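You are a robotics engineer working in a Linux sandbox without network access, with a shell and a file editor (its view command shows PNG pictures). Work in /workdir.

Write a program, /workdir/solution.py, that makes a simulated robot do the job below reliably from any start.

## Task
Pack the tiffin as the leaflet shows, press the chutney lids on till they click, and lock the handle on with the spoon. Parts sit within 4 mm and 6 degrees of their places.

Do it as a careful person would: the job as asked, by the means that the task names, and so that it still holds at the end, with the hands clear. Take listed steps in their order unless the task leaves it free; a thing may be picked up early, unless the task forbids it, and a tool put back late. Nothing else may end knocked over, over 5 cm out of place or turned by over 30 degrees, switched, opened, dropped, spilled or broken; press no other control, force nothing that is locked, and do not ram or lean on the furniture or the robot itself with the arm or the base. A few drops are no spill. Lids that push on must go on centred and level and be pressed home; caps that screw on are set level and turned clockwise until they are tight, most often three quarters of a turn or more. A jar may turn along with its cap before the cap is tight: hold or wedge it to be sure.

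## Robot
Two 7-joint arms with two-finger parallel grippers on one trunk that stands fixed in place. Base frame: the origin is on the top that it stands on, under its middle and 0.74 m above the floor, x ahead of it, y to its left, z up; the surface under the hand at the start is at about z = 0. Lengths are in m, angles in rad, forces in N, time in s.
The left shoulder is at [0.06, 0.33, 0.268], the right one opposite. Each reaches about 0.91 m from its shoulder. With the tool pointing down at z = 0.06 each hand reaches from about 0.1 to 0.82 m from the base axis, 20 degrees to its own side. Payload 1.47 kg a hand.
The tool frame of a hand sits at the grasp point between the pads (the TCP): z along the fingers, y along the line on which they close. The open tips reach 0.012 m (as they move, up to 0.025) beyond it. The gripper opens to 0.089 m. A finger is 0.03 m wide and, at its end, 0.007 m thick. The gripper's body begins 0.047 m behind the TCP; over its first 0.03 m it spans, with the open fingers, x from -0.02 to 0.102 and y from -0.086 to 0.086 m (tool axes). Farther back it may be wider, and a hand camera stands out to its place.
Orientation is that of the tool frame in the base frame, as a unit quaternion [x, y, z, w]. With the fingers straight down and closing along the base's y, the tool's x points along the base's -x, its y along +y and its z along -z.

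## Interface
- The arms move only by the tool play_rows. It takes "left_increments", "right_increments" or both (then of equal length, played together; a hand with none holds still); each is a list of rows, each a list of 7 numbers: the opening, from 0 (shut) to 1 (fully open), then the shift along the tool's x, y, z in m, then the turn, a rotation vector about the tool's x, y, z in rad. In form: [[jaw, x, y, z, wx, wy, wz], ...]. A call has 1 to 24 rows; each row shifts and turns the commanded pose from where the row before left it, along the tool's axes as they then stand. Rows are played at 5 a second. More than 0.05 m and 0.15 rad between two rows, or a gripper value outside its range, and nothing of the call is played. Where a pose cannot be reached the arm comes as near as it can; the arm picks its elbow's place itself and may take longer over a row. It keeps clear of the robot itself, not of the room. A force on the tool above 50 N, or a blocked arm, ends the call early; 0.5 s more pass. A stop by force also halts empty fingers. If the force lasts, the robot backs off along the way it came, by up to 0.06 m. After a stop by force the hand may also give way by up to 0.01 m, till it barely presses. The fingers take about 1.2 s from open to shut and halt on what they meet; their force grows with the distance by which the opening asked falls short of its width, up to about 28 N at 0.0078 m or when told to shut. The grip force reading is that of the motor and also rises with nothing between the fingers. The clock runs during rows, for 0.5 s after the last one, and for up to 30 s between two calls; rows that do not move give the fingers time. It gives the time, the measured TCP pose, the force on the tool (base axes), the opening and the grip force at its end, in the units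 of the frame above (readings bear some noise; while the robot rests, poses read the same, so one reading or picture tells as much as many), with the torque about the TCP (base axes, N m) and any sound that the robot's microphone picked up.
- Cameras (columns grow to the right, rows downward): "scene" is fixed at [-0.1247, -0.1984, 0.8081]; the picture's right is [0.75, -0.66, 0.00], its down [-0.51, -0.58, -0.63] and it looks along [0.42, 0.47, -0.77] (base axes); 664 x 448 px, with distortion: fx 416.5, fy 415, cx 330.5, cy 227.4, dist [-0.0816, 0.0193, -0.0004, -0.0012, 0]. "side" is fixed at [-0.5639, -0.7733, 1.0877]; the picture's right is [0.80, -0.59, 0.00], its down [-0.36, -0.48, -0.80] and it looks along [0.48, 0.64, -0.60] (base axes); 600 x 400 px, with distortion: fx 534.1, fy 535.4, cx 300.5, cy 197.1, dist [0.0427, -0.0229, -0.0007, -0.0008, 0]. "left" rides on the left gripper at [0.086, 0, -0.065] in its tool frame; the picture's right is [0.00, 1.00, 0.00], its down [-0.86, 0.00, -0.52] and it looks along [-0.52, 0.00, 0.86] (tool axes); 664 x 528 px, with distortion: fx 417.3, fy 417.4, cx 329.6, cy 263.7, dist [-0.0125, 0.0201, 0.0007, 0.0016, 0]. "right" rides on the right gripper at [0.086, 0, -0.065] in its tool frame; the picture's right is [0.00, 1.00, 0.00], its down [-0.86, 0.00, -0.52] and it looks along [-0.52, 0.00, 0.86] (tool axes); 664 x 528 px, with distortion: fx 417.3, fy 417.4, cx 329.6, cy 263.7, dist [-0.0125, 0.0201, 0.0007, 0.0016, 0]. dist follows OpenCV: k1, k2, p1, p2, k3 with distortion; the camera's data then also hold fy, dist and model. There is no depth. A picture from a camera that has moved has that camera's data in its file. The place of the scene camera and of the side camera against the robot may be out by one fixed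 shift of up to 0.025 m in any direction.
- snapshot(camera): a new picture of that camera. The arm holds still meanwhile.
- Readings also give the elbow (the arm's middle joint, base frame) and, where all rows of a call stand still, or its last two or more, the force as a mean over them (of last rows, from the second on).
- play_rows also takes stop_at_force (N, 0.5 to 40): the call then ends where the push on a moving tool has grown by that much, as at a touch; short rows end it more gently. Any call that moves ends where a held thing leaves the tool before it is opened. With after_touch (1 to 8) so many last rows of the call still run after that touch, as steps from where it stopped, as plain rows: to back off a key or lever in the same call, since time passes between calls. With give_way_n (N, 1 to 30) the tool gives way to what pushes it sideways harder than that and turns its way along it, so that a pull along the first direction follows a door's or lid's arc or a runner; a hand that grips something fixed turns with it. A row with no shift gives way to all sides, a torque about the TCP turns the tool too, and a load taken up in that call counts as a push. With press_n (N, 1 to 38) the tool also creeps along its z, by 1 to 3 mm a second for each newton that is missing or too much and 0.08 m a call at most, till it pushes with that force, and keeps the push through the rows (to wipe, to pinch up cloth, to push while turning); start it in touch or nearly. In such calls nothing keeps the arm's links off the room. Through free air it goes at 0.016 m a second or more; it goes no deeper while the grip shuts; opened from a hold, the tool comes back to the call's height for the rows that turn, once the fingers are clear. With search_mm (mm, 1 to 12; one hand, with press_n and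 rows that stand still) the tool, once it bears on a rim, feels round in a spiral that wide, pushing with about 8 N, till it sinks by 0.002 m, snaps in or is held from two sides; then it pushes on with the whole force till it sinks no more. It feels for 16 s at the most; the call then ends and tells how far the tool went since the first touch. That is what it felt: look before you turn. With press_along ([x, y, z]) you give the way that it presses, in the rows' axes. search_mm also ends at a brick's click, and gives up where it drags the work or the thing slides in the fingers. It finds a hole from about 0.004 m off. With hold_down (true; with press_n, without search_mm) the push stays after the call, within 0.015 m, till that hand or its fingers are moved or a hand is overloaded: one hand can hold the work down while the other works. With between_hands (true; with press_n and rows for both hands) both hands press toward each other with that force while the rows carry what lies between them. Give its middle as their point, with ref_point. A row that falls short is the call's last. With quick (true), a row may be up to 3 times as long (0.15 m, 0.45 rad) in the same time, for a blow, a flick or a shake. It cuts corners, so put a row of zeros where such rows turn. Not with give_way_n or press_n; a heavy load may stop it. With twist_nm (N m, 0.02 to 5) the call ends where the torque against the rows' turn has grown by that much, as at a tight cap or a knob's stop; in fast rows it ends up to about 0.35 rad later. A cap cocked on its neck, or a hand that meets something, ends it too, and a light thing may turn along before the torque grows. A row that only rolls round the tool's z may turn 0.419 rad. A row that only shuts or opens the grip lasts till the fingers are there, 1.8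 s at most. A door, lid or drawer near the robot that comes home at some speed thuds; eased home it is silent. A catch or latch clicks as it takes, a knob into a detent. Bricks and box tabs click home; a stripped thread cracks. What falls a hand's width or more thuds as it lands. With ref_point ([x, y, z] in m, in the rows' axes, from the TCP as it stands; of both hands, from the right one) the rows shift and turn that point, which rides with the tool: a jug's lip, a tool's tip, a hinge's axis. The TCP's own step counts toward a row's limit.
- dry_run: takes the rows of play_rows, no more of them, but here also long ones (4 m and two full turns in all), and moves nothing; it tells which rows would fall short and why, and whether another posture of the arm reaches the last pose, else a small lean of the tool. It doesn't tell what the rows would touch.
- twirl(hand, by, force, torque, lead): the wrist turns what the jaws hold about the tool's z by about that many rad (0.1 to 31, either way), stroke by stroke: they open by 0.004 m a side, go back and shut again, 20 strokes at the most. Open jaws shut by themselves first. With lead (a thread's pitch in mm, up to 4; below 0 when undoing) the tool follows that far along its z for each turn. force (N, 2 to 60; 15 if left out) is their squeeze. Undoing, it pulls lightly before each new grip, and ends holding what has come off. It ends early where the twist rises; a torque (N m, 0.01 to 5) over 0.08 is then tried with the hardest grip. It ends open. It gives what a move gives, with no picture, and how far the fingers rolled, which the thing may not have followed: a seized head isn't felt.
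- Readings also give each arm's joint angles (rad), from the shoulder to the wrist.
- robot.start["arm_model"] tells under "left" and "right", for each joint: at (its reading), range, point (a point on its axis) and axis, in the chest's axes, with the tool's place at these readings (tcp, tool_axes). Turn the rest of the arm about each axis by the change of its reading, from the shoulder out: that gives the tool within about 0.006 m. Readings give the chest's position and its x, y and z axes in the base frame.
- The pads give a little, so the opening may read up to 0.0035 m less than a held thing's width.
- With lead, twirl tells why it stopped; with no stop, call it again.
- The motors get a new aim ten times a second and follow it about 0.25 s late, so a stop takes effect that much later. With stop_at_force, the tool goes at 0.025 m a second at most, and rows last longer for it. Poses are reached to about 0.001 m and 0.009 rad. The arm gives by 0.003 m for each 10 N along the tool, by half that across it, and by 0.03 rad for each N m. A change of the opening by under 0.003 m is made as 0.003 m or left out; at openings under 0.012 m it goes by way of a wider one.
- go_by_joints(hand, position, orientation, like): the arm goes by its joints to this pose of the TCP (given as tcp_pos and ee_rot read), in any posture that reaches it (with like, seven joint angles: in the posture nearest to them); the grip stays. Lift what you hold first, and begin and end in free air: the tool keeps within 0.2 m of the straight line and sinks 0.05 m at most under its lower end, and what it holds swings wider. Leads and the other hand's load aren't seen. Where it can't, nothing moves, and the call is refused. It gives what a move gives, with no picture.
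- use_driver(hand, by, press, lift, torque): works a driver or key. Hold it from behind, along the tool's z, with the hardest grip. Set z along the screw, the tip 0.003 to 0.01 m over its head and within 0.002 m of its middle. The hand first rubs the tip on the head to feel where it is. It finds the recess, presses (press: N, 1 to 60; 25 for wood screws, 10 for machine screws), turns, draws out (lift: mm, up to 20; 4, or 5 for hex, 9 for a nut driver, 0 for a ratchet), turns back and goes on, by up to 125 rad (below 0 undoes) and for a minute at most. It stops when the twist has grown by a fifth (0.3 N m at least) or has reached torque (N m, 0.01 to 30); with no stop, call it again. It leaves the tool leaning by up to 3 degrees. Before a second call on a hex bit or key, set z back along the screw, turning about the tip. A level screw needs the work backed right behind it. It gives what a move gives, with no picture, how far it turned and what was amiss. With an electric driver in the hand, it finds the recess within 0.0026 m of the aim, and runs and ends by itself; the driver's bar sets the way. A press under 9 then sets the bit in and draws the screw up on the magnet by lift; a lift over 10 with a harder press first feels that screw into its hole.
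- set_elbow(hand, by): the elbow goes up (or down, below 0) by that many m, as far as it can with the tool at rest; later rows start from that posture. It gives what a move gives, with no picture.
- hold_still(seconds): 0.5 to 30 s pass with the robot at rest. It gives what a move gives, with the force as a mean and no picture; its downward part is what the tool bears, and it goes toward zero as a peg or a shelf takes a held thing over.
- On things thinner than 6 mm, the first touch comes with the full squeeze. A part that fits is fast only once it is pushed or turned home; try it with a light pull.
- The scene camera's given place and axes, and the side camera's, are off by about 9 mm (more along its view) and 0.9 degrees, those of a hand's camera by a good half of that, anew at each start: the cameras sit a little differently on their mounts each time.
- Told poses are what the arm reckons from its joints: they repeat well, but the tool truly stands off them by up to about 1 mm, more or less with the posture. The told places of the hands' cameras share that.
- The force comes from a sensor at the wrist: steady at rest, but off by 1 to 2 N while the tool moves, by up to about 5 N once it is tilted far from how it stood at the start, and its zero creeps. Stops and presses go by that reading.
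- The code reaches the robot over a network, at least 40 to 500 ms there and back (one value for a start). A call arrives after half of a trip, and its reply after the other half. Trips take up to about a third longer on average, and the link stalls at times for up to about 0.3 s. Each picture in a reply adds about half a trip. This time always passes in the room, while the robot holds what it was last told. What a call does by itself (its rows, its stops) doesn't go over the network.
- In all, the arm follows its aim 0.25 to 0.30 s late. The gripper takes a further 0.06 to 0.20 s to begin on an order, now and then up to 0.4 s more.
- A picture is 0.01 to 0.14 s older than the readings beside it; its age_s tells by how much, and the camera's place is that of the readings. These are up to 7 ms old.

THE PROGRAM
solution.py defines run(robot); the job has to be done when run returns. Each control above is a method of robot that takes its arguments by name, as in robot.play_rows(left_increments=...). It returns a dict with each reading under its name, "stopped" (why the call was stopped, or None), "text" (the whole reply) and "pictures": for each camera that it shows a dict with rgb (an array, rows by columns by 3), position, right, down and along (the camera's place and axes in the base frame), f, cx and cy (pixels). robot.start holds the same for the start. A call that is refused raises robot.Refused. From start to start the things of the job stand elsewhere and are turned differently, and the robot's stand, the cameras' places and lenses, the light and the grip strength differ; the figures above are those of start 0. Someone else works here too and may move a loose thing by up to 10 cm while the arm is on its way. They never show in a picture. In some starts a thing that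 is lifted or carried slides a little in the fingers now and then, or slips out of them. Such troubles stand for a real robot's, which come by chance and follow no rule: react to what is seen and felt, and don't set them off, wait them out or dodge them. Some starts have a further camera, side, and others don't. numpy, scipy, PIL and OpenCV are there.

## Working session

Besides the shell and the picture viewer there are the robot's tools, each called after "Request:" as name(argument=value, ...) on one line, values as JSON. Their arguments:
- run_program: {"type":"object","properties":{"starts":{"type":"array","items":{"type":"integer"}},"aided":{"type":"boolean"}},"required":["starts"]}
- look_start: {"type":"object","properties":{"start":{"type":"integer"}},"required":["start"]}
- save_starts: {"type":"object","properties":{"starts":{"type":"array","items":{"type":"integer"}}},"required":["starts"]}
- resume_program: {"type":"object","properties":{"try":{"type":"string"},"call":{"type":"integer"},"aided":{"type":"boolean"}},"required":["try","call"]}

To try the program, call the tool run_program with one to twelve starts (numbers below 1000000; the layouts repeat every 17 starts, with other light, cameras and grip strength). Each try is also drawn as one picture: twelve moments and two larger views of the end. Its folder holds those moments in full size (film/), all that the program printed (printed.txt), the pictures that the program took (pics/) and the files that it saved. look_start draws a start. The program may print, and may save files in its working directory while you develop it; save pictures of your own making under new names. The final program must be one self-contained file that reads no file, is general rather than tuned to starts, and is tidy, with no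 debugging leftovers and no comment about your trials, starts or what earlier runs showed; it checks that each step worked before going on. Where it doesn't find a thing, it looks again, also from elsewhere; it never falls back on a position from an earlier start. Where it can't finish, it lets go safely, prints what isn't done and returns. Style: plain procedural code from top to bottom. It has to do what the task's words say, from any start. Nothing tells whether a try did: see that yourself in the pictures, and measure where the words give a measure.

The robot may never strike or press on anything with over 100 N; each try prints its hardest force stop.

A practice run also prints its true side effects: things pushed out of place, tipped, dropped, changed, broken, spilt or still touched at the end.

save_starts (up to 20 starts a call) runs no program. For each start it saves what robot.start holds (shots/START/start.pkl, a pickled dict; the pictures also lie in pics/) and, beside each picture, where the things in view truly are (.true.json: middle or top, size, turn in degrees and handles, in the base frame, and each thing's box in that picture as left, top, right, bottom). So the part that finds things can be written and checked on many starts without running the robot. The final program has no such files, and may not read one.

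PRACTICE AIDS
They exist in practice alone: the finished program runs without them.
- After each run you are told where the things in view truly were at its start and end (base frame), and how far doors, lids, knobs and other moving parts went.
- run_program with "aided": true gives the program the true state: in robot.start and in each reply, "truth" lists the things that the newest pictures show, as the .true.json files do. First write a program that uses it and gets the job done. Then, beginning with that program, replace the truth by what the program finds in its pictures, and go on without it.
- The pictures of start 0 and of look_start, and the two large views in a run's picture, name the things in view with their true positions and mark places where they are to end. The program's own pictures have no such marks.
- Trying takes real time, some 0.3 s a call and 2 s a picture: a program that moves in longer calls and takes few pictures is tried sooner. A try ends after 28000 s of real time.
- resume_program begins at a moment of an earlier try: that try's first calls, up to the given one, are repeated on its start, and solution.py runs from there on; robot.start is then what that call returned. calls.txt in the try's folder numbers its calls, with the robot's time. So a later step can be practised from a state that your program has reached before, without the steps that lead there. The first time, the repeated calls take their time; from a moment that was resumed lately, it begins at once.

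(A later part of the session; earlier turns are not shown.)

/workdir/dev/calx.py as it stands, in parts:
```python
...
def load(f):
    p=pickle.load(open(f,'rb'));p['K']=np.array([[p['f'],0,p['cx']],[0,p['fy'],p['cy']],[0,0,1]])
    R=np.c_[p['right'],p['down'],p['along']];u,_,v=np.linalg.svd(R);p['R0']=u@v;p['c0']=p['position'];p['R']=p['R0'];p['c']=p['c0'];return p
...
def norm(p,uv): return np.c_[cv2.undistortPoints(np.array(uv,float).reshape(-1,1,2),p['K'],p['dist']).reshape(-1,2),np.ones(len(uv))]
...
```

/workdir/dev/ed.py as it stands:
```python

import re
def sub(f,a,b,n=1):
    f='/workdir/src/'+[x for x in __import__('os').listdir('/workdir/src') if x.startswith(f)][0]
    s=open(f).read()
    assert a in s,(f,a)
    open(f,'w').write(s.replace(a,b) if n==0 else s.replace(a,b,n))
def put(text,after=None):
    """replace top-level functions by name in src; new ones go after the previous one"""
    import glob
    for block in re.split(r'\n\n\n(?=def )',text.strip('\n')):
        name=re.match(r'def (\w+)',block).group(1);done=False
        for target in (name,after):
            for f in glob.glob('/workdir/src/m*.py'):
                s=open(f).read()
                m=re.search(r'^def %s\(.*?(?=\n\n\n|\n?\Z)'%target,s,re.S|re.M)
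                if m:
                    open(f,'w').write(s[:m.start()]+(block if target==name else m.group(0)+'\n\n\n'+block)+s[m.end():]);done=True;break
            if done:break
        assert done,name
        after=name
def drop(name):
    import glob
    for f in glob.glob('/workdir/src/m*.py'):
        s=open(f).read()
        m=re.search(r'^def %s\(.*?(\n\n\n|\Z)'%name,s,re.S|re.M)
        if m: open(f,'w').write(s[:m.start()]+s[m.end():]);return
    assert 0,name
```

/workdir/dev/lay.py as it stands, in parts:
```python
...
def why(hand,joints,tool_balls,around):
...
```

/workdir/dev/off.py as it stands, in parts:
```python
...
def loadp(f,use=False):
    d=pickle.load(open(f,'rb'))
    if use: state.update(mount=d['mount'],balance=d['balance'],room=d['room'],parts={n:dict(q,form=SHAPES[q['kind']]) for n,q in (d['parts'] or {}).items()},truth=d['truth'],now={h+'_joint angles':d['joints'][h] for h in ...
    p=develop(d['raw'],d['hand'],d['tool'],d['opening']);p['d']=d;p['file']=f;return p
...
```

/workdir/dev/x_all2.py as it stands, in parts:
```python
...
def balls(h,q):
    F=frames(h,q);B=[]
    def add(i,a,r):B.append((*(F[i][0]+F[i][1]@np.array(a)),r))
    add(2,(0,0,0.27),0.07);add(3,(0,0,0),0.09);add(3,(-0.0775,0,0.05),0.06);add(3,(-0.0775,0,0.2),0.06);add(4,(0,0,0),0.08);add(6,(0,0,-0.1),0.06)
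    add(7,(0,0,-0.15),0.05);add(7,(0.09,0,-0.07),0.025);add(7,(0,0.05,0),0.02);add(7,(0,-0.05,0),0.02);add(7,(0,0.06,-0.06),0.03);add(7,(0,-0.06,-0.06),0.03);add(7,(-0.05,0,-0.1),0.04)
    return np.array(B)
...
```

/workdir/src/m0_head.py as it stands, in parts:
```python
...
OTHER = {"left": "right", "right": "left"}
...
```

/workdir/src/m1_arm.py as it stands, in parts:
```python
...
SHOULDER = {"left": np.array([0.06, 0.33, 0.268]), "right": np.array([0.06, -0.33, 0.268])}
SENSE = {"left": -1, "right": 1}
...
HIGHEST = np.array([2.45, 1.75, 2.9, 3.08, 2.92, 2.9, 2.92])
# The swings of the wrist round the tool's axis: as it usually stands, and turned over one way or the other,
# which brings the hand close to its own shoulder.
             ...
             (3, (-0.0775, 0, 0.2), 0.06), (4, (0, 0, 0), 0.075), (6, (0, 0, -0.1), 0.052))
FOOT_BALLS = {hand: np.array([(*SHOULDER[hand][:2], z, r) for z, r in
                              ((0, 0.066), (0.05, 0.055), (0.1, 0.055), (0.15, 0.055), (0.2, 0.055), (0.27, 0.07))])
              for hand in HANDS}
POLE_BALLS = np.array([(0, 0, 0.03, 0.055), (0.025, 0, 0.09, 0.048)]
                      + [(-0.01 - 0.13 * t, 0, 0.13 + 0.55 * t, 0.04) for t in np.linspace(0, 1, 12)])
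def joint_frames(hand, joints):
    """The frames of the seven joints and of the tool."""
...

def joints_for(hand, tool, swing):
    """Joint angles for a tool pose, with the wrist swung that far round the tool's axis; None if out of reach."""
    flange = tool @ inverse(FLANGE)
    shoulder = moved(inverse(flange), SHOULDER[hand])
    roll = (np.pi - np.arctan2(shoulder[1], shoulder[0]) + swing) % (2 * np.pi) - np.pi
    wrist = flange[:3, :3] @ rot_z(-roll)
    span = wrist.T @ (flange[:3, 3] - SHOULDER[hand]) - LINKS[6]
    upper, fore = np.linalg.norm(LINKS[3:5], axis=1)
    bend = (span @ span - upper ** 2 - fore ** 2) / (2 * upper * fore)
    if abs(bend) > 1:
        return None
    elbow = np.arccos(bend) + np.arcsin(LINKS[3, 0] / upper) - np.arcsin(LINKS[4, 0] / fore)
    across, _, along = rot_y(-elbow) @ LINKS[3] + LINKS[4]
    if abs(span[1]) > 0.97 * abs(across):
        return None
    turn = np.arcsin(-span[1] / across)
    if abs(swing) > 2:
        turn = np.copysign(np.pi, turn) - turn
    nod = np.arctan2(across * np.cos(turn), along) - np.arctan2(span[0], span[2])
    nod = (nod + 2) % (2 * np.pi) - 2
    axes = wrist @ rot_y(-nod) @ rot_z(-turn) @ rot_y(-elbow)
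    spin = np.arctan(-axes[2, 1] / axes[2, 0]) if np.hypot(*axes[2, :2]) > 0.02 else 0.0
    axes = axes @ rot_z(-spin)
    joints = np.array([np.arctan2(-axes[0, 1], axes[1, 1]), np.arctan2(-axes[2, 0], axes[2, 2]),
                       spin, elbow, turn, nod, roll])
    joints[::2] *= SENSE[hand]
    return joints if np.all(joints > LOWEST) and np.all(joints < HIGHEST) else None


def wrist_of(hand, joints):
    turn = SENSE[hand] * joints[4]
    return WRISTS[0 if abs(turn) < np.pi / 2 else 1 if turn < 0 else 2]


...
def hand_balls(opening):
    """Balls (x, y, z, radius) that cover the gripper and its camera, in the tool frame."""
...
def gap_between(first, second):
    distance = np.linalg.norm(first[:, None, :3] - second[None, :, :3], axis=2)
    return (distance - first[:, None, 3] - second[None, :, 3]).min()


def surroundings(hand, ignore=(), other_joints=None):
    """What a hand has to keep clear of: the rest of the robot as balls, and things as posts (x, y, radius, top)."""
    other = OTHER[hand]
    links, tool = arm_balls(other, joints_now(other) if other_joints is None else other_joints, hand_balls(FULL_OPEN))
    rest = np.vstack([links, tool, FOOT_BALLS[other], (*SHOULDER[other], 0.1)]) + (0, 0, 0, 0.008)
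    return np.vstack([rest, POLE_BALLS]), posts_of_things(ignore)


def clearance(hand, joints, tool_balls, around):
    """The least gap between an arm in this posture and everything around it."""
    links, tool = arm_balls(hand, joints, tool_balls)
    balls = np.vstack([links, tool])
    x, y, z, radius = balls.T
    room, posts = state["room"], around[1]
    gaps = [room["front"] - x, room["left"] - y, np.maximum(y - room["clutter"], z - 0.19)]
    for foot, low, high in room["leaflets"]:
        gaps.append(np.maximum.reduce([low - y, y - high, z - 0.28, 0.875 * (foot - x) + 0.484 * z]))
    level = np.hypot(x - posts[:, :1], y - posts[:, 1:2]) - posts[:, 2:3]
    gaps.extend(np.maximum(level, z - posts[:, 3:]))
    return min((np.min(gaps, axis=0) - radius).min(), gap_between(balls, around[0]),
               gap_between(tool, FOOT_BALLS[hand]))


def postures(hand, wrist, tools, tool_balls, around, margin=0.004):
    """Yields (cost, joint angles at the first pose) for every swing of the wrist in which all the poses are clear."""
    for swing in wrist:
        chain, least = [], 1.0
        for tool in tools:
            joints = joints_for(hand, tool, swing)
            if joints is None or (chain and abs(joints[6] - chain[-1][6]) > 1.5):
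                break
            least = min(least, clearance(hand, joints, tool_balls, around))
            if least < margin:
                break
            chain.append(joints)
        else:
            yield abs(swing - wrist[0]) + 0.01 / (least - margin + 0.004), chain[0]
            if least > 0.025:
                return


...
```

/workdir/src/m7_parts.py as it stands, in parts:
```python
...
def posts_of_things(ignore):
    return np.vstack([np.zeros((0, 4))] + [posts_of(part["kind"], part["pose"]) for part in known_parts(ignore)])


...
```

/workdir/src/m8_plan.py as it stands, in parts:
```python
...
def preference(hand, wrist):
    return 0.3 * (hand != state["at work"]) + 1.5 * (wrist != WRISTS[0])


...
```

```bash
cd /workdir && cat dev/fake.py dev/lay.py; for s in 17 18 20 21 22; do echo == $s; grep -v " go \| picture \|found\| glide \[" runs/015_start$s/log.txt | tail -8 | cut -c1-260; done; nproc
```

```text
def fake_go(hand,joints):
    state['now'][hand+'_joint angles']=joints;T=joint_frames(hand,joints)[7]
    state['now'][hand+'_tcp_pos']=T[:3,3];state['now'][hand+'_ee_rot']=Rotation.from_matrix(T[:3,:3]).as_quat();state['aim'][hand]=T
    state['gos']=state.get('gos',0)+1
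    if state.get('verbose'):print('  go',hand,joints.round(2),T[:3,3].round(3))
    return True
go_to_posture=fake_go
exec(open('dev/off.py').read())
import json
def layout(s):
    T={}
    for k in (s,s+17,s+34):
        for f in glob.glob(f'shots/{k}/pics/*.true.json'):
            d=json.load(open(f));d=d if isinstance(d,list) else d.get('things',d.get('truth'))
            for o in d:
                if not any(o['name']==q['name'] and np.hypot(o['centre'][0]-q['centre'][0],o['centre'][1]-q['centre'][1])<0.02 for q in T.values()):T[len(T)]=o
    K={'tiffin carrier':('carrier','steel'),'two-part':('two-part tin','steel'),'four-part':('four-part tin','steel'),'shallow':('cover','steel'),'carrying':('handle','steel'),'locking':('spoon','steel'),'cheela roll':('roll','yellow'),'laddu':('laddu','orange'),'mint':('pot','green'),'tomato':('pot','red'),'chutney pot lid':('lid',None)}
    parts={n:dict(name=n,kind=k,tint=t,form=SHAPES[k],host=h,place=at(*np.array(pl)*MM),pose=None,packed=k=='carrier') for n,k,t,h,pl in LEAFLET}
    for o in T.values():
        k=[v for n,v in K.items() if o['name'].startswith(n)][0]
        w=[p for p in parts.values() if p['pose'] is None and p['kind']==k[0] and k[1] in(None,p['tint'])]
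        if w:w[0]['pose']=at(*o['centre'][:2],o['foot_top_z'][0],o['yaw']*DEG)
    return parts
ROOMS=pickle.load(open('dev/rooms.pkl','rb'))
def setup(s):
    state['parts']=layout(s);state['room']=dict(ROOMS[s]);state['room']['clutter']=state['room']['left']
    state['parked']={h:parking_posture(h) for h in HANDS};state['refused']=[];state['at work']='left'
    state['room']['clutter']=(lambda q:(q[:,1]-q[:,2]).min())(posts_of_things(()))-0.13
def why(hand,joints,tool_balls,around):
    links, tool = arm_balls(hand, joints, tool_balls)
    balls = np.vstack([links, tool]);x, y, z, radius = balls.T
    room, posts = state["room"], around[1]
    G={'front':room["front"] - x,'left':room["left"] - y,'clutter':np.maximum(y - room["clutter"], z - 0.19)}
    for i,(foot, low, high) in enumerate(room["leaflets"]):G[f'leaf{i}']=np.maximum.reduce([low - y, y - high, z - 0.28, 0.875 * (foot - x) + 0.484 * z])
    if len(posts):G['posts']=np.maximum(np.hypot(x - posts[:, :1], y - posts[:, 1:2]) - posts[:, 2:3], z - posts[:, 3:]).min(0)
    o=[((g-radius).min(),k,int((g-radius).argmin())) for k,g in G.items()]+[(gap_between(balls, around[0][:-14]),'other',0),(gap_between(balls, around[0][-14:]),'pole',0),(gap_between(tool, FOOT_BALLS[hand]),'foot',0)]
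    return min(o)
def diag(part):
    def ba(hand,wrist,options,tool_balls,ignore):
        r=best_approach(hand,wrist,options,tool_balls,ignore,99)
        if r[0]<np.inf:return f'ok{r[0]:.1f}'
        if min(o[0] for o in options)==np.inf:return 'crowded'
        around = surroundings(hand, ignore, state["parked"][OTHER[hand]]);B=[(-9,'ik',0)]
        for c,t,tools in options:
            if c==np.inf:continue
            for sw in wrist:
                J=[joints_for(hand,T,sw) for T in tools]
                if any(j is None for j in J):continue
                B.append(min(why(hand,j,tool_balls,around if i==0 else (around[0],around[1][:0]))+(i,) for i,j in enumerate(J)))
        b=max(B);return 'ik' if b[0]==-9 else f'{b[1]}#{b[2]}@{b[3]}:{b[0]*1000:.0f}'
    st=GRIPS[part['kind']]
    for tool in st['tools'][:1]:
        picks, places = pick_options(part, tool), place_options(part, tool, seat_of(part), True)
        laden = np.vstack([hand_balls(st["width"]), part_balls(part['name'], inverse(tool))])
        print('     ',part['name'],part['pose'][:2,3].round(2),' | '.join(f"{h[0]}{i} {ba(h,w,picks,hand_balls(st['wide']),())}>{ba(h,w,places,laden,(part['name'],))}" for h in HANDS for i,w in enumerate(WRISTS)))
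== 17
[593.1]  plan green pot 3.8 left [ 1.9756  0.5575 -0.781   1.863  -2.6552 -0.9219 -2.1747] [-0.8987 -0.5968  0.4267  2.5281 -2.8872 -1.1791  2.5125] False
[604.2]  plan green pot 4.0 left [ 1.9749  0.559  -0.7804  1.8607 -2.6546 -0.9229 -2.4361] [-0.8987 -0.5968  0.4267  2.5281 -2.8872 -1.1791  2.5125] False
[609.5]  plan green pot 4.0 left [ 1.9764  0.5625 -0.779   1.8554 -2.6534 -0.9252  2.8038] [-0.8987 -0.5968  0.4267  2.5281 -2.8872 -1.1791  2.5125] False
[617.5]  plan green pot 4.1 left [ 2.2234  0.5052 -1.1478  1.6915 -2.6602 -1.2634 -0.5998] [-0.8987 -0.5968  0.4267  2.5281 -2.8872 -1.1791  2.5125] False
[631.8]  track green pot 0.78 moved [-1.1  1.4  0.  -0.  -0.  -0. ] true [ 0.2 -0.4  0.3] y0.0 t0/0
[639.2]  grip green pot 0.0384 9.6 [0.  0.3 0. ]
[648.3] ! no route left [ 2.262  0.543 -1.23   1.707 -2.604 -1.278 -0.656] [-0.8987 -0.5968  0.4267  2.5281 -2.8872 -1.1791  2.5125]
[651.3] ! FAILED green pot [ 433.3 -103.8  135.9] y0.0 t0/0
== 18
[353.8]  track carrier 0.69 moved [ 0.1  1.3  0.5  0.  -0.  -2.7] true [-0.5 -1.1  0.4] y-0.0 t0/0
[353.8]  track lower tin 0.96 moved [-0.1 -0.2  0.2  0.   0.   2. ] true [-0.6 -0.6 -0.7] y-0.1 t0/0
[353.8]  track first roll 0.68 moved [ 0.2  0.3  1.1 -0.   0.   3.4] true [-0.6 -3.2 -3.4] y0.4 t0/0
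[362.3]  track second roll 0.83 moved [-0.2 -0.5  0.   0.  -0.  -1.6] true [ 0.6 -0.4  0.1] y-0.3 t0/0
[369.4]  said play_rows stopped in row 3 (left hand): the held thing left the tool; the commanded pose is now the measured one
[370.7]  grip second roll 0.0232 0.8 [0.1 0.4 0.5]
[373.7] ! no route left [-0.25   0.316  1.414  2.389  2.681 -0.757 -1.946] [ 0.8547 -0.5846 -0.4397  2.5357  2.8822 -1.1581 -0.8585]
[377.1] ! FAILED second roll [-0.3 36.5 -0.7] y0.9 t0/0
== 20
[453.1] ! middle tin l  seen [-0.8  0.4  0.1] true [-1.  0. -0.] y0.0 t0/0
[453.1]  plan red pot 3.8 right [ 1.9547 -0.492  -0.3973  2.8868  2.8649 -0.7331 -2.1185] [ 0.1948  0.5663  1.0818  1.5881  2.6279 -1.301   1.3148] False
[471.7]  track carrier 0.72 moved [ 1.2 -0.6 -0.4  0.   0.   2.8] true [-0.7  0.7  0.4] y-0.4 t0/0
[471.7]  track middle tin 0.93 moved [ 0.1 -0.   0.2 -0.  -0.   0.1] true [-1.   0.3 -0.5] y-0.3 t0/0
[481.9]  track red pot 0.8 moved [ 0.5  0.4  0.  -0.  -0.   0. ] true [-0.5 -0.2  0.3] y0.0 t0/0
[489.4]  grip red pot 0.0389 7.4 [ 0.1 -0.2  3.3]
[492.7] ! no route right [ 1.974 -0.503 -0.401  2.889  2.852 -0.742 -2.091] [ 0.1948  0.5663  1.0818  1.5881  2.6279 -1.301   1.3148]
[495.3] ! FAILED red pot [ 201.4 -245.6    5.5] y0.0 t0/0
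== 21
[105.9]  mount left [-2.42  3.73  4.25 -4.43  0.16 -4.43] 15 98 2802 0.8910361049901123
[158.8]  mount right [ -1.68   4.58 -13.75   1.03   2.09  -8.01] 15 92 1998 0.8258622558010648
[158.8]  plan lower tin 0.8 right [ 1.1775  0.6807  0.      1.4081 -0.      1.0528 -0.1497] [ 1.4412  0.0288  0.      1.9611 -0.      1.1517 -1.8733] False
[200.7]  track carrier 0.78 moved [ 0.6 -0.8  0.   0.  -0.  -1.6] true [-1.  -0.5  0.2] y0.2 t0/0
[210.6]  track lower tin 0.86 moved [ 0.7  1.2 -0.   0.   0.  -3.5] true [ 0.5  0.  -0.6] y0.2 t0/0
[218.8]  grip lower tin 0.0043 26.1 [-0.3 -0.3  0.3]
[224.2]  said go_by_joints the left upper arm leant on something, up to 5 N
[230.3] ! FAILED lower tin [120.7  74.9 305.7] y21.2 t28/0
== 22
[299.9]  hold first roll 0.72 off grip [  0.1  -0.1   1.1  -0.  -10.6  -2.5] true [0.8 0.8 0.1] y0.1 t1/1 0.0243
[299.9]  track lower tin 0.8 moved [-0.5  0.  -0.   0.  -0.   2.3] true [ 0.  -0.9  0.2] y-0.2 t0/0
[304.6]  lowered first roll 0 0.7 [ 0.2 -0.5 -0.5]
[323.8]  track carrier 0.72 moved [-0.1  0.   0.2  0.  -0.  -3.1] true [-0.7 -0.1  0.9] y0.6 t0/0
[323.8]  track lower tin 0.96 moved [ 0.8 -0.2 -0.1 -0.  -0.  -1. ] true [-0.7 -0.7  0.1] y0.0 t0/0
[323.8]  track first roll 0.69 moved [-0.8 -1.5  0.5 -0.   0.   0.9] true [-0.7 -2.   0.6] y-0.0 t31/0
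[323.8] ! first roll r  seen [-0.8 -1.5  0.5] true [-0.7 -2.7  1. ] y0.0 t31/0
[323.8]  plan second roll inf None None None False
2
```

```bash
cd /workdir && python3 -c "
import pickle
d=pickle.load(open('shots/0/start.pkl','rb'))
m=d['arm_model']['left']
print(m if not isinstance(m,dict) else {k:(v if k!='joints' else [j['range'] for j in v]) for k,v in m.items()})
print(d['text'])
"; grep -h "refused" runs/01[1-5]_*/log.txt | cut -c1-330 | sed 's/  */ /g' | head -30; cat dev/x_self.py
```

```text
{'at': [-0.94003, -0.2508, 0.43406, 1.9799, 0.10612, 1.39103, 2.60508], 'range': [[-3.05433, 3.05433], [-2.02458, 2.05949], [-3.05433, 3.05433], [-0.05236, 3.15905], [-3.05433, 3.05433], [-1.65806, 3.10669], [-3.05433, 3.05433]], 'point': [[0.06, 0.33, 0.0], [0.06, 0.33, 0.0], [0.0171, 0.2713, 0.2839], [0.0622, 0.2955, 0.2957], [0.3677, 0.4679, 0.3103], [0.3677, 0.4679, 0.3103], [0.433, 0.5068, 0.2133]], 'axis': [[0.0, 0.0, -1.0], [-0.8075, 0.5898, 0.0], [0.1464, 0.2004, -0.9687], [-0.4924, 0.8641, 0.1044], [-0.8454, -0.5034, 0.1787], [-0.5116, 0.8593, 0.0002], [0.0, -0.0002, 1.0]], 'slides': [False, False, False, False, False, False, False], 'tcp': [0.433, 0.5068, 0.0635], 'tool_axes': [[-1.0, -0.0005, 0.0], [-0.0005, 1.0, 0.0002], [0.0, 0.0002, -1.0]]}
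time_s: 0.0
left_tcp_pos: [0.4328, 0.507, 0.3316]
left_ee_rot: [-0.001, 1.0, 0.0, 0.0]
left_ft_force: [0.0, 0.0, 0.0]
left_torque: [0.0, 0.0, 0.0]
left_grip_width: 0.0888
left_grasp_force: 0.0
left_joint angles: [-0.941, -0.251, 0.435, 1.979, 0.106, 1.391, 2.606]
left_elbow: [0.0621, 0.2961, 0.5638]
right_tcp_pos: [0.4622, 0.0315, 0.2591]
right_ee_rot: [0.0, 1.0, 0.0, 0.0]
right_ft_force: [0.0, 0.0, 0.0]
right_torque: [0.0, 0.0, 0.0]
right_grip_width: 0.0888
right_grasp_force: 0.1
right_joint angles: [0.606, 0.223, 0.143, 1.677, -0.033, 1.244, -2.386]
right_elbow: [0.1509, -0.2581, 0.542]
chest position: [-0.0, 0.0002, 0.2678]
chest axes: [[1.0, 0.0004, 0.0], [-0.0004, 1.0, 0.0], [0.0, 0.0, 1.0]]
[75.2] refused left [ 0.0107 -1.5388 0.2848 2.8431 0.701 1.7634 -1.8714] it found no way there; nothing moved
[76.7] refused left [ 0.0107 -1.5388 0.2848 2.8431 0.701 1.7634 -1.8714] it found no way there; nothing moved
[78.9] refused left [ 0.0107 -1.5388 0.2848 2.8431 0.701 1.7634 -1.8714] it found no way there; nothing moved
[98.0] refused right [-0.4203 -1.4686 -0. 2.8122 -0. 1.7979 -2.5147] it found no way there; nothing moved
[98.0] refused right [-0.4203 -1.3741 0. 2.6619 0. 1.8538 -2.5147] it found no way there; nothing moved
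[98.0] refused right [-0.4203 -1.3741 0. 2.6619 0. 1.8538 -2.5147] it found no way there; nothing moved
[69.0] refused left [ 0.0107 -1.5388 0.2848 2.8431 0.701 1.7634 -1.8714] it found no way there; nothing moved
[70.3] refused left [ 0.0107 -1.5388 0.2848 2.8431 0.701 1.7634 -1.8714] it found no way there; nothing moved
[72.3] refused left [ 0.0107 -1.5388 0.2848 2.8431 0.701 1.7634 -1.8714] it found no way there; nothing moved
[75.0] refused left [ 0.0107 -1.5388 0.2848 2.8431 0.701 1.7634 -1.8714] it found no way there; nothing moved
[76.6] refused left [ 0.0107 -1.5388 0.2848 2.8431 0.701 1.7634 -1.8714] it found no way there; nothing moved
[77.9] refused left [ 0.0107 -1.5388 0.2848 2.8431 0.701 1.7634 -1.8714] it found no way there; nothing moved
[277.1] refused left [-0.2844 -0.5284 0.5178 2.4828 -2.8638 -1.1431 -0.0187] it found no way there; nothing moved
[553.1] refused left [ 2.0822 0.5224 -0.917 1.8352 -2.6597 -1.0247 -0.6007] it found no way there; nothing moved
[74.4] refused left [ 0.0107 -1.5388 0.2848 2.8431 0.701 1.7634 -1.8714] it found no way there; nothing moved
[76.0] refused left [ 0.0107 -1.5388 0.2848 2.8431 0.701 1.7634 -1.8714] it found no way there; nothing moved
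[77.3] refused left [ 0.0107 -1.5388 0.2848 2.8431 0.701 1.7634 -1.8714] it found no way there; nothing moved
[562.1] refused left [ 2.0821 0.5232 -0.9163 1.8338 -2.6594 -1.0252 -0.5998] it found no way there; nothing moved
[565.0] refused left [ 1.9845 0.5508 -0.7839 1.8735 -2.6576 -0.9175 -0.5998] it found no way there; nothing moved
[569.9] refused left [ 1.9845 0.5508 -0.7839 1.8735 -2.6576 -0.9175 -0.5998] it found no way there; nothing moved
[572.2] refused left [ 1.9766 0.556 -0.7817 1.8654 -2.6557 -0.9209 -1.9129] it found no way there; nothing moved
[574.6] refused left [ 1.9766 0.556 -0.7817 1.8654 -2.6557 -0.9209 -1.9129] it found no way there; nothing moved
[577.0] refused left [ 1.9766 0.556 -0.7817 1.8654 -2.6557 -0.9209 -1.9129] it found no way there; nothing moved
[579.3] refused left [ 1.9777 0.5624 -0.779 1.8554 -2.6534 -0.9251 2.5433] it found no way there; nothing moved
[583.8] refused left [ 1.9777 0.5624 -0.779 1.8554 -2.6534 -0.9251 2.5433] it found no way there; nothing moved
[586.2] refused left [ 1.9777 0.5624 -0.779 1.8554 -2.6534 -0.9251 2.5433] it found no way there; nothing moved
[588.6] refused left [ 1.9855 0.5572 -0.7812 1.8635 -2.6553 -0.9217 1.2384] it found no way there; nothing moved
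[591.5] refused left [ 1.9855 0.5572 -0.7812 1.8635 -2.6553 -0.9217 1.2384] it found no way there; nothing moved
[593.1] refused left [ 1.9855 0.5572 -0.7812 1.8635 -2.6553 -0.9217 1.2384] it found no way there; nothing moved
[595.5] refused left [ 1.9756 0.5575 -0.781 1.863 -2.6552 -0.9219 -2.1747] it found no way there; nothing moved
def run(robot):
    restore(robot,SAVED);rng=np.random.default_rng(1);D=[]
    global go_to_posture
    g0=go_to_posture
    def go_to_posture(h,j):
        a=joints_now(h);n=state['calls'];ok=g0(h,j);D.append((h,a,j,joints_now(h),joints_now(OTHER[h]),state['calls']>n,opening_now(h)));return ok
    for h in HANDS:
        take_over(h);set_jaw(h,0.04)
        for wrist,N in zip(WRISTS,(130,60,60)):
            n=0
            while n<N:
                ar=surroundings(h);tb=hand_balls(0.04)
                j=joints_for(h,tool_down(rng.uniform(0.04,0.33),rng.uniform(-0.35,0.42),rng.uniform(0.08,0.33),rng.uniform(0,6.3),rng.choice([0,0,0.3])),rng.choice(wrist))
                if j is None or clearance(h,j,tb,ar)<0.006:continue
                l,t=arm_balls(h,j,tb)
                if min(gap_between(np.vstack([l,t]),ar[0]),gap_between(t,FOOT_BALLS[h]))>0.07:continue
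                r=find_route(h,j,tb,ar,False,False);n+=1
                if r: all(go_to_posture(h,q) for q in r)
            pickle.dump(D,open('self.pkl','wb'))
    print(len(D),sum(d[5] for d in D))
```

```bash
cd /workdir && cat dev/x_wrap.py | head -40; for r in 005 006 007 008; do echo == $r; cat runs/${r}_start12/printed.txt | cut -c1-200 | head -24; done; grep -n "2.45" -r src dev --include=*.py | head
```

```text
def setup(robot):
    S['r']=robot.start
    def keep(f):
        def g(**k):
            r=f(**k);S['r']={**S['r'],**r};return S['r']
        return g
    class W: pass
    w=W();w.Refused=robot.Refused;w.snapshot=robot.snapshot
    for n in('go_by_joints','play_rows','hold_still'):setattr(w,n,keep(getattr(robot,n)))
    S['robot']=w;return w
def snap(h,name):
    S['robot'].hold_still(seconds=0.5)
    r=S['robot'].snapshot(camera=h)
    p=r['pictures'][h];p['tcp']=pose(h) if h in('left','right') else None;p['truth']=r.get('truth');p['state']={k:v for k,v in S['r'].items() if k not in('pictures','truth')}
    pickle.dump(p,open(name+'.pkl','wb'))
    return r
def rel(h,p):
    t,R=pose(h);Rc=np.c_[p['right'],p['down'],p['along']]
    return (np.r_[R.T@(p['position']-t),Rot.from_matrix(R.T@Rc).as_rotvec()]*1000).round(1)
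== 005
go right 2.3 [-0.2  -0.44  0.    2.12  0.    1.47 -2.3 ] [ 0.035 -0.004 -0.026  0.005 -0.012 -0.003  0.014] [ 0.   0.1 -0.2] None
go left 8.7 [ 0.09 -0.46  0.    2.13 -0.    1.47  2.18] [-0.032 -0.002  0.023  0.002  0.014 -0.    -0.018] [-0.3  0.4 -0.2] None
go left 10.3 [ 0.27 -0.45  0.    2.24 -0.    1.35  2.71] [ 0.001  0.001 -0.002 -0.001 -0.002  0.001 -0.003] [ 0.4  0.3 -0. ] None
go left 12.5 [ 0.42  0.19  0.    1.54 -0.09  1.74  2.87] [ 0.016 -0.001 -0.016  0.001  0.    -0.    -0.001] [ 0.1 -0.5  0. ] None
go left 14.6 [ 0.61 -0.05  0.    1.86 -0.28  1.54  2.22] [-0.095  0.002  0.094 -0.003  0.002  0.004 -0.001] [-0.4 -0.4  0.3] None
go left 16.9 [-0.05 -0.33  0.    2.19  0.18  1.29  1.47] [-0.007 -0.001  0.005  0.001  0.004  0.    -0.005] [-0.4  0.1  0.1] None
go left 19.5 [ 0.21 -0.17  0.    1.99 -0.    1.32  0.99] [-0.007  0.     0.009  0.     0.     0.001  0.004] [-0.5 -0.1  0.2] None
go left 22.2 [ 0.36 -0.38  0.    2.22 -0.07  1.14  0.38] [-0.033  0.     0.028  0.     0.009 -0.002 -0.007] [-0.   0.  -0.2] None
go left 24.8 [ 0.15 -0.66  0.    2.48  0.24  1.05 -0.72] [ 0.01   0.004 -0.01  -0.002 -0.004  0.     0.001] [ 0.4  0.4 -0.3] None
go left 26.7 [ 0.46 -0.19  0.    2.01 -0.    1.32 -1.11] [-0.009  0.004  0.009 -0.004  0.     0.001 -0.004] [ 0.7 -0.3  0.1] None
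go left 29.2 [ 0.25 -0.2   0.    2.    0.15  1.43 -2.13] [ 0.041 -0.    -0.035  0.    -0.008 -0.003  0.008] [ 0.4 -0.3 -0.1] None
go left 31.3 [ 0.83 -0.39  0.    2.29 -0.27  1.27 -1.44] [-0.015  0.     0.016 -0.001  0.002  0.    -0.003] [-0.4 -0.1 -0.2] None
unsafe left [0.5174 0.5474 0.1395] [-0.521   0.4463  0.      1.6804  0.1781  1.3236 -2.686 ] -0.021399306540006824
  missed tin2
go left 33.9 [-0.24  0.01  0.    2.29 -0.36  0.8  -1.59] [ 0.111  0.001 -0.113  0.     0.002 -0.003 -0.003] [-0.5  0.7 -0.6] None
go left 36.1 [ 0.07  0.16  0.    2.31 -0.99  1.01 -0.82] [ 0.01   0.002 -0.009 -0.001  0.003  0.002 -0.006] [ 0.3 -0.1  0. ] None
go left 38.7 [-0.43 -0.08  0.    2.5   0.14  0.57 -0.56] [-0.006  0.002  0.002 -0.004  0.008  0.008 -0.003] [-0.2  0.6  0.5] None
go left 41.0 [-0.97 -0.91  0.    3.09  0.34  0.72 -0.94] [ 0.023 -0.004 -0.035  0.003 -0.033 -0.008  0.02 ] [ 0.1 -0.1  0. ] None
go left 44.1 [-0.6   0.03  0.    2.23 -0.15  1.3  -0.27] [-0.029 -0.     0.024 -0.     0.002  0.002 -0.005] [-1.   0.5 -0. ] None
go left 47.3 [ 0.02 -0.58  0.    3.04 -0.11  0.34  0.2 ] [-0.002  0.005  0.003 -0.003  0.008  0.002 -0.005] [ 0.6 -0.2 -0.1] None
go left 50.3 [-0.39  0.03  0.    2.46  0.71  0.99  0.77] [ 0.037 -0.005 -0.033  0.005  0.002 -0.004  0.001] [-0.2 -0.8  0.4] None
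go left 53.5 [ 0.72  0.31  0.    1.87 -0.28  1.21  2.42] [-0.03   0.001  0.033 -0.001 -0.009  0.003  0.005] [-0.6 -0.6 -0.2] None
go left 55.4 [0.43 0.02 0.   2.31 0.23 0.76 1.84] [ 0.004 -0.004 -0.002  0.003 -0.003 -0.001  0.003] [-0.6  0.2  0.2] None
go left 57.8 [0.02 0.09 0.   2.41 1.04 0.96 0.82] [ 0.16   0.    -0.162 -0.     0.012  0.013 -0.009] [-0.5  0.1  0.3] None
== 006
go right 2.3 [-0.2  -0.44  0.    2.12  0.    1.47 -2.3 ] [ 0.035 -0.004 -0.026  0.005 -0.012 -0.003  0.014] [ 0.   0.1 -0.2] None
go left 8.7 [ 0.09 -0.46  0.    2.13 -0.    1.47  2.18] [-0.032 -0.002  0.023  0.002  0.014 -0.    -0.018] [-0.3  0.4 -0.2] None
still [0.3996 0.3003 0.3498] [0.3566 0.376  0.4145] [  86.8    0.1  -65.  -426.1 -426.9 1529.1]
still [0.3997 0.3003 0.3498] [0.3566 0.376  0.4145] [  86.9   -0.   -65.  -426.1 -426.9 1529.1]
still [0.3997 0.3003 0.3498] [0.3566 0.376  0.4145] [  86.9   -0.   -65.  -426.1 -426.9 1529.1]
step 0 1 [0. 0. 0.] [0. 0. 0.]
step 0 1 [0. 0. 0.] [0. 0. 0.]
step 0 1 [0. 0. 0.] [0. 0. 0.]
step 0 1 [ 1.   0.1 -0.1] [0. 0. 0.]
step 0 1 [-0.1 -0.   0. ] [0. 0. 0.]
step 0 1 [0. 0. 0.] [0. 0. 0.]
step 0 -1 [0. 0. 0.] [0. 0. 0.]
step 0 -1 [0. 0. 0.] [0. 0. 0.]
step 0 -1 [0. 0. 0.] [0. 0. 0.]
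step 0 -1 [-1.  -0.3  0.1] [0. 0. 0.]
step 0 -1 [ 0.1 -0.  -0. ] [0. 0. 0.]
step 0 -1 [-0.   0.1  0.1] [0. 0. 0.]
step 1 1 [ 0.  -0.1 -0.1] [0. 0. 0.]
step 1 1 [-0.1  1.3  0.1] [0. 0. 0.]
step 1 1 [0. 0. 0.] [0. 0. 0.]
step 1 1 [0. 0. 0.] [0. 0. 0.]
step 1 1 [-0.1  0.9 -0.2] [0. 0. 0.]
step 1 1 [-0.1 -0.   0. ] [0. 0. 0.]
step 1 -1 [0. 0. 0.] [0. 0. 0.]
== 007
laddu (np.float64(0.035), 0.0348, 0.1, [0.0, -0.3, 0.0])
laddu (np.float64(0.0345), 0.0348, 0.0, [0.2, -0.2, 0.0])
laddu (np.float64(0.034), 0.034, 0.0, [0.2, -0.1, 0.0])
laddu (np.float64(0.0335), 0.034, 0.1, [-0.2, -0.2, 0.0])
laddu (np.float64(0.033), 0.0328, 0.0, [-0.2, -0.2, 0.0])
laddu (np.float64(0.0325), 0.0328, 0.2, [-0.1, -0.1, -0.1])
laddu (np.float64(0.032), 0.032, 0.0, [0.0, -0.1, 0.2])
laddu (np.float64(0.0315), 0.0316, 1.4, [-0.2, 0.1, 0.1])
laddu (np.float64(0.031), 0.0316, 0.1, [0.0, 0.1, 0.0])
   [([0.275, -0.12, 0.018], [0.033, 0.033, 0.031], 90.0, 35, [-0.007, 0.043]), ([0.272, -0.183, 0.019], [0.033, 0.033, 0.031], 154.0, 0, [0.004, 0.035]), ([0.341, -0.128, 0.019], [0.033, 0.033, 0.031]
roll (np.float64(0.03), 0.0296, 0.0, [0.0, 0.2, -0.2])
roll (np.float64(0.0295), 0.0296, 0.1, [-0.2, 0.0, -0.2])
roll (np.float64(0.028999999999999998), 0.0288, 0.0, [-0.2, 0.1, -0.1])
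roll (np.float64(0.028499999999999998), 0.0288, 0.0, [-0.1, -0.1, -0.1])
roll (np.float64(0.027999999999999997), 0.028, 0.5, [-0.1, -0.1, 0.0])
roll (np.float64(0.027499999999999997), 0.028, 0.1, [-0.2, 0.0, 0.1])
roll (np.float64(0.026999999999999996), 0.0272, 0.3, [0.0, 0.2, 0.0])
roll (np.float64(0.026499999999999996), 0.0264, 0.5, [0.0, 0.1, -0.1])
roll (np.float64(0.025999999999999995), 0.026, 0.5, [-0.1, 0.1, -0.3])
   [([0.323, -0.007, 0.015], [0.084, 0.028, 0.022], -8.0, 0, [0.004, 0.026]), ([0.316, -0.066, 0.015], [0.084, 0.028, 0.022], -3.0, 0, [0.004, 0.026])] [0.0, 0.2, -0.1] [-0.04, 0.01, 0.0] 0.0348
pot (np.float64(0.041), 0.0408, 0.1, [-0.2, 0.1, 0.0])
pot (np.float64(0.04), 0.04, 0.1, [0.0, -0.1, -0.2])
pot (np.float64(0.039), 0.0388, 0.0, [0.1, -0.1, 0.0])
pot (np.float64(0.038), 0.038, 0.0, [-0.2, -0.1, -0.1])
== 008
   8.8 [([0.279, -0.121, 0.019], 0), ([0.272, -0.183, 0.019], 0), ([0.341, -0.128, 0.019], 0), ([0.334, -0.19, 0.019], 0)]
   42.2 [([0.279, -0.121, 0.019], 0), ([0.272, -0.183, 0.019], 0), ([0.341, -0.128, 0.019], 0), ([0.334, -0.19, 0.019], 0)]
   59.4 [([0.279, -0.121, 0.019], 0), ([0.272, -0.183, 0.019], 0), ([0.341, -0.128, 0.019], 0), ([0.334, -0.19, 0.019], 0)]
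laddu (0.034, 0.034, 0.0, [0.0, 0.1, -0.2])
laddu (0.031, 0.032, 1.6, [0.0, 0.1, 0.0])
laddu (0.028, 0.032, 12.0, [-0.1, 0.1, 0.2])
   71.5 [([0.279, -0.122, 0.07], 0), ([0.272, -0.183, 0.019], 0), ([0.341, -0.128, 0.019], 0), ([0.334, -0.19, 0.019], 0)]
   80.2 [([0.279, -0.121, 0.019], 0), ([0.272, -0.183, 0.019], 0), ([0.341, -0.128, 0.019], 0), ([0.334, -0.19, 0.019], 0)]
   83.0 [([0.279, -0.121, 0.019], 0), ([0.272, -0.183, 0.019], 0), ([0.341, -0.128, 0.019], 0), ([0.334, -0.19, 0.019], 0)]
   85.7 [([0.279, -0.121, 0.019], 0), ([0.272, -0.183, 0.019], 0), ([0.341, -0.128, 0.019], 0), ([0.334, -0.19, 0.019], 0)]
   90.3 [([0.279, -0.121, 0.019], 0), ([0.272, -0.183, 0.019], 0), ([0.341, -0.128, 0.019], 0), ([0.334, -0.19, 0.019], 0)]
   123.9 [([0.279, -0.121, 0.019], 0), ([0.272, -0.183, 0.019], 0), ([0.341, -0.128, 0.019], 0), ([0.334, -0.19, 0.019], 0)]
roll (0.03, 0.03, 0.0, [-0.2, 0.2, -0.2])
roll (0.027, 0.0272, 1.2, [-0.1, 0.4, 0.0])
roll (0.024, 0.0244, 2.5, [-0.2, 0.2, 0.3])
[([0.322, -0.006, 0.065], -8.0, 0, {'size': [0.084, 0.028, 0.022]}), ([0.316, -0.066, 0.015], -3.0, 0, {'size': [0.084, 0.028, 0.022]})]
   151.9 [([0.279, -0.121, 0.019], 0), ([0.272, -0.183, 0.019], 0), ([0.341, -0.128, 0.019], 0), ([0.334, -0.19, 0.019], 0)]
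roll (0.028, 0.028, 0.0, [0.0, 0.2, -0.3])
roll (0.025, 0.0256, 0.4, [-0.1, 0.3, -0.2])
roll (0.022, 0.0212, 0.0, [-0.1, 0.4, -0.4])
roll (0.019, 0.0208, 4.6, [-0.2, 0.2, -0.2])
roll (0.016, 0.0192, 11.2, [-0.1, 0.4, 0.0])
roll (0.0, 0.012, 21.9, [-0.3, 0.4, -0.3])
[([0.322, -0.006, 0.015], -8.0, 0, {'size': [0.084, 0.028, 0.022]}), ([0.316, -0.067, 0.065], -3.0, 0, {'size': [0.084, 0.028, 0.022]})]
src/m1_arm.py:10:LOWEST = np.array([-2.45, -1.75, -2.9, 0.6, -2.92, -1.5, -2.92])
src/m1_arm.py:11:HIGHEST = np.array([2.45, 1.75, 2.9, 3.08, 2.92, 2.9, 2.92])
```

```bash
cd /workdir && cat > /tmp/e.py <<'EOF'
exec(open('dev/off.py').read())
loadp('runs/014_start23/p031.pkl',True)
D=pickle.load(open('runs/016_start23/self.pkl','rb'))
print(len(D),sum(d[5] for d in D))
from scipy.optimize import minimize
# ball model with free parameters, fitted to the refusals
B0=[(0,(0,0,-0.2),.063),(0,(0,0,-0.1),.05),(0,(0,0,0),.06),(1,(0,0.05,0),.05),(1,(0,-0.05,0),.05),(1,(0,0,0.1),.05),(2,(0,0,0.2),.05),(3,(0,0.05,0),.05),(3,(0,-0.05,0),.05),(3,(-.0775,0,.08),.05),(3,(-.0775,0,.2),.045),(4,(0,0.04,-0.02),.05),(4,(0,-0.04,-0.02),.05),(5,(-.076,0,0),.05),(7,(0,0,-.17),.045),(7,(0,0,-.09),.05),(7,(.089,0,-.082),.03),(7,(0,0,0),.03)]
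F=np.array([joint_frames(d[0],d[2]) for d in D]);G=np.array([joint_frames(OTHER[d[0]],d[4]) for d in D]);ok=np.array([d[5] for d in D])
idx=[b[0] for b in B0];p0=np.array([(*b[1],b[2]) for b in B0])
def gaps(p):
    A=np.einsum('nbij,bj->nbi',F[:,idx,:3,:3],p[:,:3])+F[:,idx,:3,3];O=np.einsum('nbij,bj->nbi',G[:,idx,:3,:3],p[:,:3])+G[:,idx,:3,3];r=p[:,3]
    g1=(np.linalg.norm(A[:,:,None]-O[:,None],axis=3)-r[:,None]-r).reshape(len(A),-1)
    g2=(np.linalg.norm(A[:,11:,None]-A[:,None,:6],axis=3)-r[11:,None]-r[:6]).reshape(len(A),-1)
    g3=(np.linalg.norm(A[:,:,None]-POLE_BALLS[:,:3],axis=3)-r[:,None]-POLE_BALLS[:,3]).reshape(len(A),-1)
    return np.c_[g1.min(1),g2.min(1),g3.min(1)]
def loss(v):
    p=p0+v[:-3].reshape(-1,4)*.01;g=(gaps(p)-v[-3:]*.01).min(1)
    P=0.01+0.98/(1+np.exp(-g/0.004))
    return -np.log(np.where(ok,P,1-P)).sum()+0.1*(v[:-3]**2).sum()
v=np.r_[np.zeros(p0.size),5,5,2];print(loss(v))
r=minimize(loss,v,method='L-BFGS-B',options=dict(maxiter=80));v=r.x;print(r.fun,v[-3:])
p=p0+v[:-3].reshape(-1,4)*.01
for i,q,q0 in zip(idx,p,p0):print(i,(q*1000).round(0),(q0*1000))
g=(gaps(p)-v[-3:]*.01).min(1);print('wrong',((g>0)!=ok).sum(),np.sort(g[~ok])[-8:],np.sort(g[ok])[:8])
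EOF
time python3 /tmp/e.py
```

```text
782 726Traceback (most recent call last):
  File "/tmp/e.py", line 20, in <module>
    v=np.r_[np.zeros(p0.size),5,5,2];print(loss(v))
                                           ~~~~^^^
  File "/tmp/e.py", line 17, in loss
    p=p0+v[:-3].reshape(-1,4)*.01;g=(gaps(p)-v[-3:]*.01).min(1)
                                     ~~~~^^^
  File "/tmp/e.py", line 11, in gaps
    A=np.einsum('nbij,bj->nbi',F[:,idx,:3,:3],p[:,:3])+F[:,idx,:3,3];O=np.einsum('nbij,bj->nbi',G[:,idx,:3,:3],p[:,:3])+G[:,idx,:3,3];r=p[:,3]
      ~~~~~~~~~~~~~~~~~~~~~~~~~~~~~~~~~~~~~~~~~~~~~~~~^~~~~~~~~~~~~~
ValueError: operands could not be broadcast together with shapes (782,18,3) (18,782,3) 

real	0m0.853s
user	0m0.736s
sys	0m0.152s
```

View /workdir/start0/pics/000_side.png

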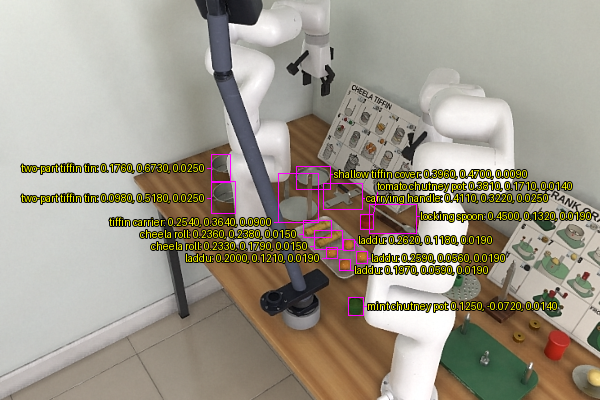

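```bash
cd /workdir && sed -i 's/^idx=\(.*\)$/idx=\1\nF=F[:,idx];G=G[:,idx]/; s/F\[:,idx,/F[:,:,/g; s/G\[:,idx,/G[:,:,/g' /tmp/e.py && time python3 /tmp/e.py
```

```text
782 726
579.7102484693182
61.55227785292699 [ 3.0778  2.2481 -2.13  ]
0 [   0.    0. -200.   63.] [   0.    0. -200.   63.]
0 [  -0.    0. -100.   50.] [   0.    0. -100.   50.]
0 [-7. -0. -1. 53.] [ 0.  0.  0. 60.]
1 [-7. 40. 28. 73.] [ 0. 50.  0. 50.]
1 [ -7. -49.  32.  64.] [  0. -50.   0.  50.]
1 [ -0.  -0. 100.  50.] [  0.   0. 100.  50.]
2 [ -6.  12. 160.  55.] [  0.   0. 200.  50.]
3 [-2. 33.  3. 33.] [ 0. 50.  0. 50.]
3 [ -0. -50.  -0.  50.] [  0. -50.   0.  50.]
3 [-78.  -0.  80.  50.] [-77.5   0.   80.   50. ]
3 [-79.   2. 200.  43.] [-77.5   0.  200.   45. ]
4 [ -6.  53. -12.  47.] [  0.  40. -20.  50.]
4 [ -6. -32. -19.  37.] [  0. -40. -20.  50.]
5 [-75.   3.   6.  46.] [-76.   0.   0.  50.]
7 [  -6.   -9. -163.   49.] [   0.    0. -170.   45.]
7 [  8.  -3. -94.  55.] [  0.   0. -90.  50.]
7 [ 83.  -5. -76.  20.] [ 89.   0. -82.  30.]
7 [-8. -2. -3. 22.] [ 0.  0.  0. 30.]
wrong 23 [0.0017 0.0017 0.0036 0.0041 0.0059 0.0066 0.0097 0.0885] [-0.0165 -0.0101 -0.0054 -0.0048 -0.0046 -0.0033 -0.0032 -0.0014]
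real	2m32.547s
user	2m11.013s
sys	0m29.475s
```

```bash
cd /workdir && cp -r src src_bak1 && cat > /tmp/e.py <<'EOF'
exec(open('dev/ed.py').read())
sub('m1','[-2.45, -1.75,','[-2.9, -1.3,');sub('m1','[2.45, 1.75,','[2.9, 1.75,')
s=open('src/m1_arm.py').read()
a=s.index('# The swings of the wrist');b=s.index('FOOT_BALLS =')
s=s[:a]+'''# Ways to hold an arm: the swings of the wrist round the tool's axis, and the way the upper arm leans (0 for either).
# In all but the first the wrist is turned over, which brings the hand close to its own shoulder.
STANCES = [((0.0, 0.2, -0.2, 0.4, -0.4, 0.6, -0.6, 0.85, -0.85), 0)] + [
    ((2.7 * side, 2.5 * side, 2.3 * side), lean) for side in (1, -1) for lean in (1, -1)]
LENS = np.array([0.086, 0, -0.065])
# Balls (joint, place, radius) that cover an arm: the shoulder and upper arm, the elbow and forearm, the wrist.
ARM_BALLS = ((1, (0, 0.045, 0.03), 0.07), (1, (0, -0.045, 0.03), 0.07), (2, (0, 0, 0.15), 0.06),
             (3, (0, 0, 0), 0.09), (3, (-0.03, 0.07, 0), 0.075), (3, (-0.0775, 0, 0.08), 0.08), (3, (-0.0775, 0, 0.2), 0.06),
             (4, (0, 0, 0), 0.07), (4, (0, 0.053, -0.012), 0.05), (6, (0, 0, -0.1), 0.052))
'''+s[b:]
open('src/m1_arm.py','w').write(s)
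sub('m1','def joints_for(hand, tool, swing):','def joints_for(hand, tool, swing, lean=0):')
sub('m1','''    spin = np.arctan(-axes[2, 1] / axes[2, 0]) if np.hypot(*axes[2, :2]) > 0.02 else 0.0
''','''    lean = lean or -np.sign(axes[2, 0])
    spin = np.arctan2(lean * axes[2, 1], -lean * axes[2, 0]) if np.hypot(*axes[2, :2]) > 0.02 else 0.0
''')
drop('wrist_of')
put('''def stance_of(hand, joints):
    turn = SENSE[hand] * joints[4]
    return STANCES[0 if abs(turn) < np.pi / 2 else 1 + 2 * int(turn > 0) + int(joints[1] < 0)]
''',after='joints_for')
sub('m1','''    rest = np.vstack([links, tool, FOOT_BALLS[other], (*SHOULDER[other], 0.1)]) + (0, 0, 0, 0.008)
    return np.vstack([rest, POLE_BALLS]), posts_of_things(ignore)''','''    rest = np.vstack([links, tool]) + (0, 0, 0, 0.02)
    return np.vstack([rest, FOOT_BALLS[other] + (0, 0, 0, 0.008), POLE_BALLS]), posts_of_things(ignore)''')
sub('m1','''               gap_between(tool, FOOT_BALLS[hand]))''','''               gap_between(tool, FOOT_BALLS[hand]), gap_between(balls[7:], links[:3]) - 0.012)''')
sub('m1','def postures(hand, wrist,','def postures(hand, stance,')
sub('m1','''    for swing in wrist:
''','''    swings, lean = stance
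    for swing in swings:
''')
sub('m1','joints_for(hand, tool, swing)\n            if','joints_for(hand, tool, swing, lean)\n            if')
sub('m1','swing - wrist[0]','swing - swings[0]')
import re,glob
for f in glob.glob('src/m[1689]*.py'):
    s=open(f).read()
    s=s.replace('wrist_of','stance_of').replace('WRISTS','STANCES')
    for a,b in (('hand, wrist','hand, stance'),('for wrist, ','for stance, '),('wrists','stances'),('(wrist !=','(stance !=')):s=s.replace(a,b)
    open(f,'w').write(s)
s=open('dev/lay.py').read().replace('WRISTS','STANCES').replace('for sw in wrist:','for sw in wrist[0]:').replace('joints_for(hand,T,sw)','joints_for(hand,T,sw,wrist[1])').replace("'foot',0)]","'foot',0),(gap_between(balls[7:], links[:3]) - 0.012,'own',0)]");open('dev/lay.py','w').write(s)
EOF
python3 /tmp/e.py; cat > /tmp/f.py <<'EOF'
exec(open('dev/lay.py').read())
loadp('runs/014_start23/p031.pkl',True)
D=pickle.load(open('runs/016_start23/self.pkl','rb'))
R=[(why(d[0],d[2],hand_balls(d[6]),(surroundings(d[0],(),d[4])[0],np.zeros((0,4)))),d[5]) for d in D]
for k in ('other','own','pole','foot'):
    print(k,[(f"{lo}:{sum(o for w,o in R if w[1]==k and lo<=w[0]*1000<lo+8)}/{sum(1 for w,o in R if w[1]==k and lo<=w[0]*1000<lo+8)}") for lo in range(-28,60,8)])
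EOF
python3 /tmp/f.py; ls /tmp/*.py
```

```text
other ['-28:8/11', '-20:9/15', '-12:6/12', '-4:18/23', '4:25/33', '12:30/30', '20:21/21', '28:31/31', '36:27/27', '44:17/17', '52:15/15']
own ['-28:0/2', '-20:3/5', '-12:4/12', '-4:9/18', '4:13/16', '12:28/30', '20:26/26', '28:18/18', '36:16/16', '44:11/11', '52:1/1']
pole ['-28:0/0', '-20:1/1', '-12:8/8', '-4:5/5', '4:12/13', '12:12/12', '20:21/21', '28:27/27', '36:21/21', '44:30/30', '52:22/22']
foot ['-28:0/0', '-20:0/0', '-12:0/0', '-4:0/0', '4:3/3', '12:5/5', '20:4/4', '28:1/1', '36:6/6', '44:4/4', '52:4/4']
/tmp/e.py
/tmp/f.py
/tmp/lay.py
/tmp/pole.py
/tmp/t.py
/tmp/t2.py
/tmp/t3.py
/tmp/t4.py
/tmp/v.py
```

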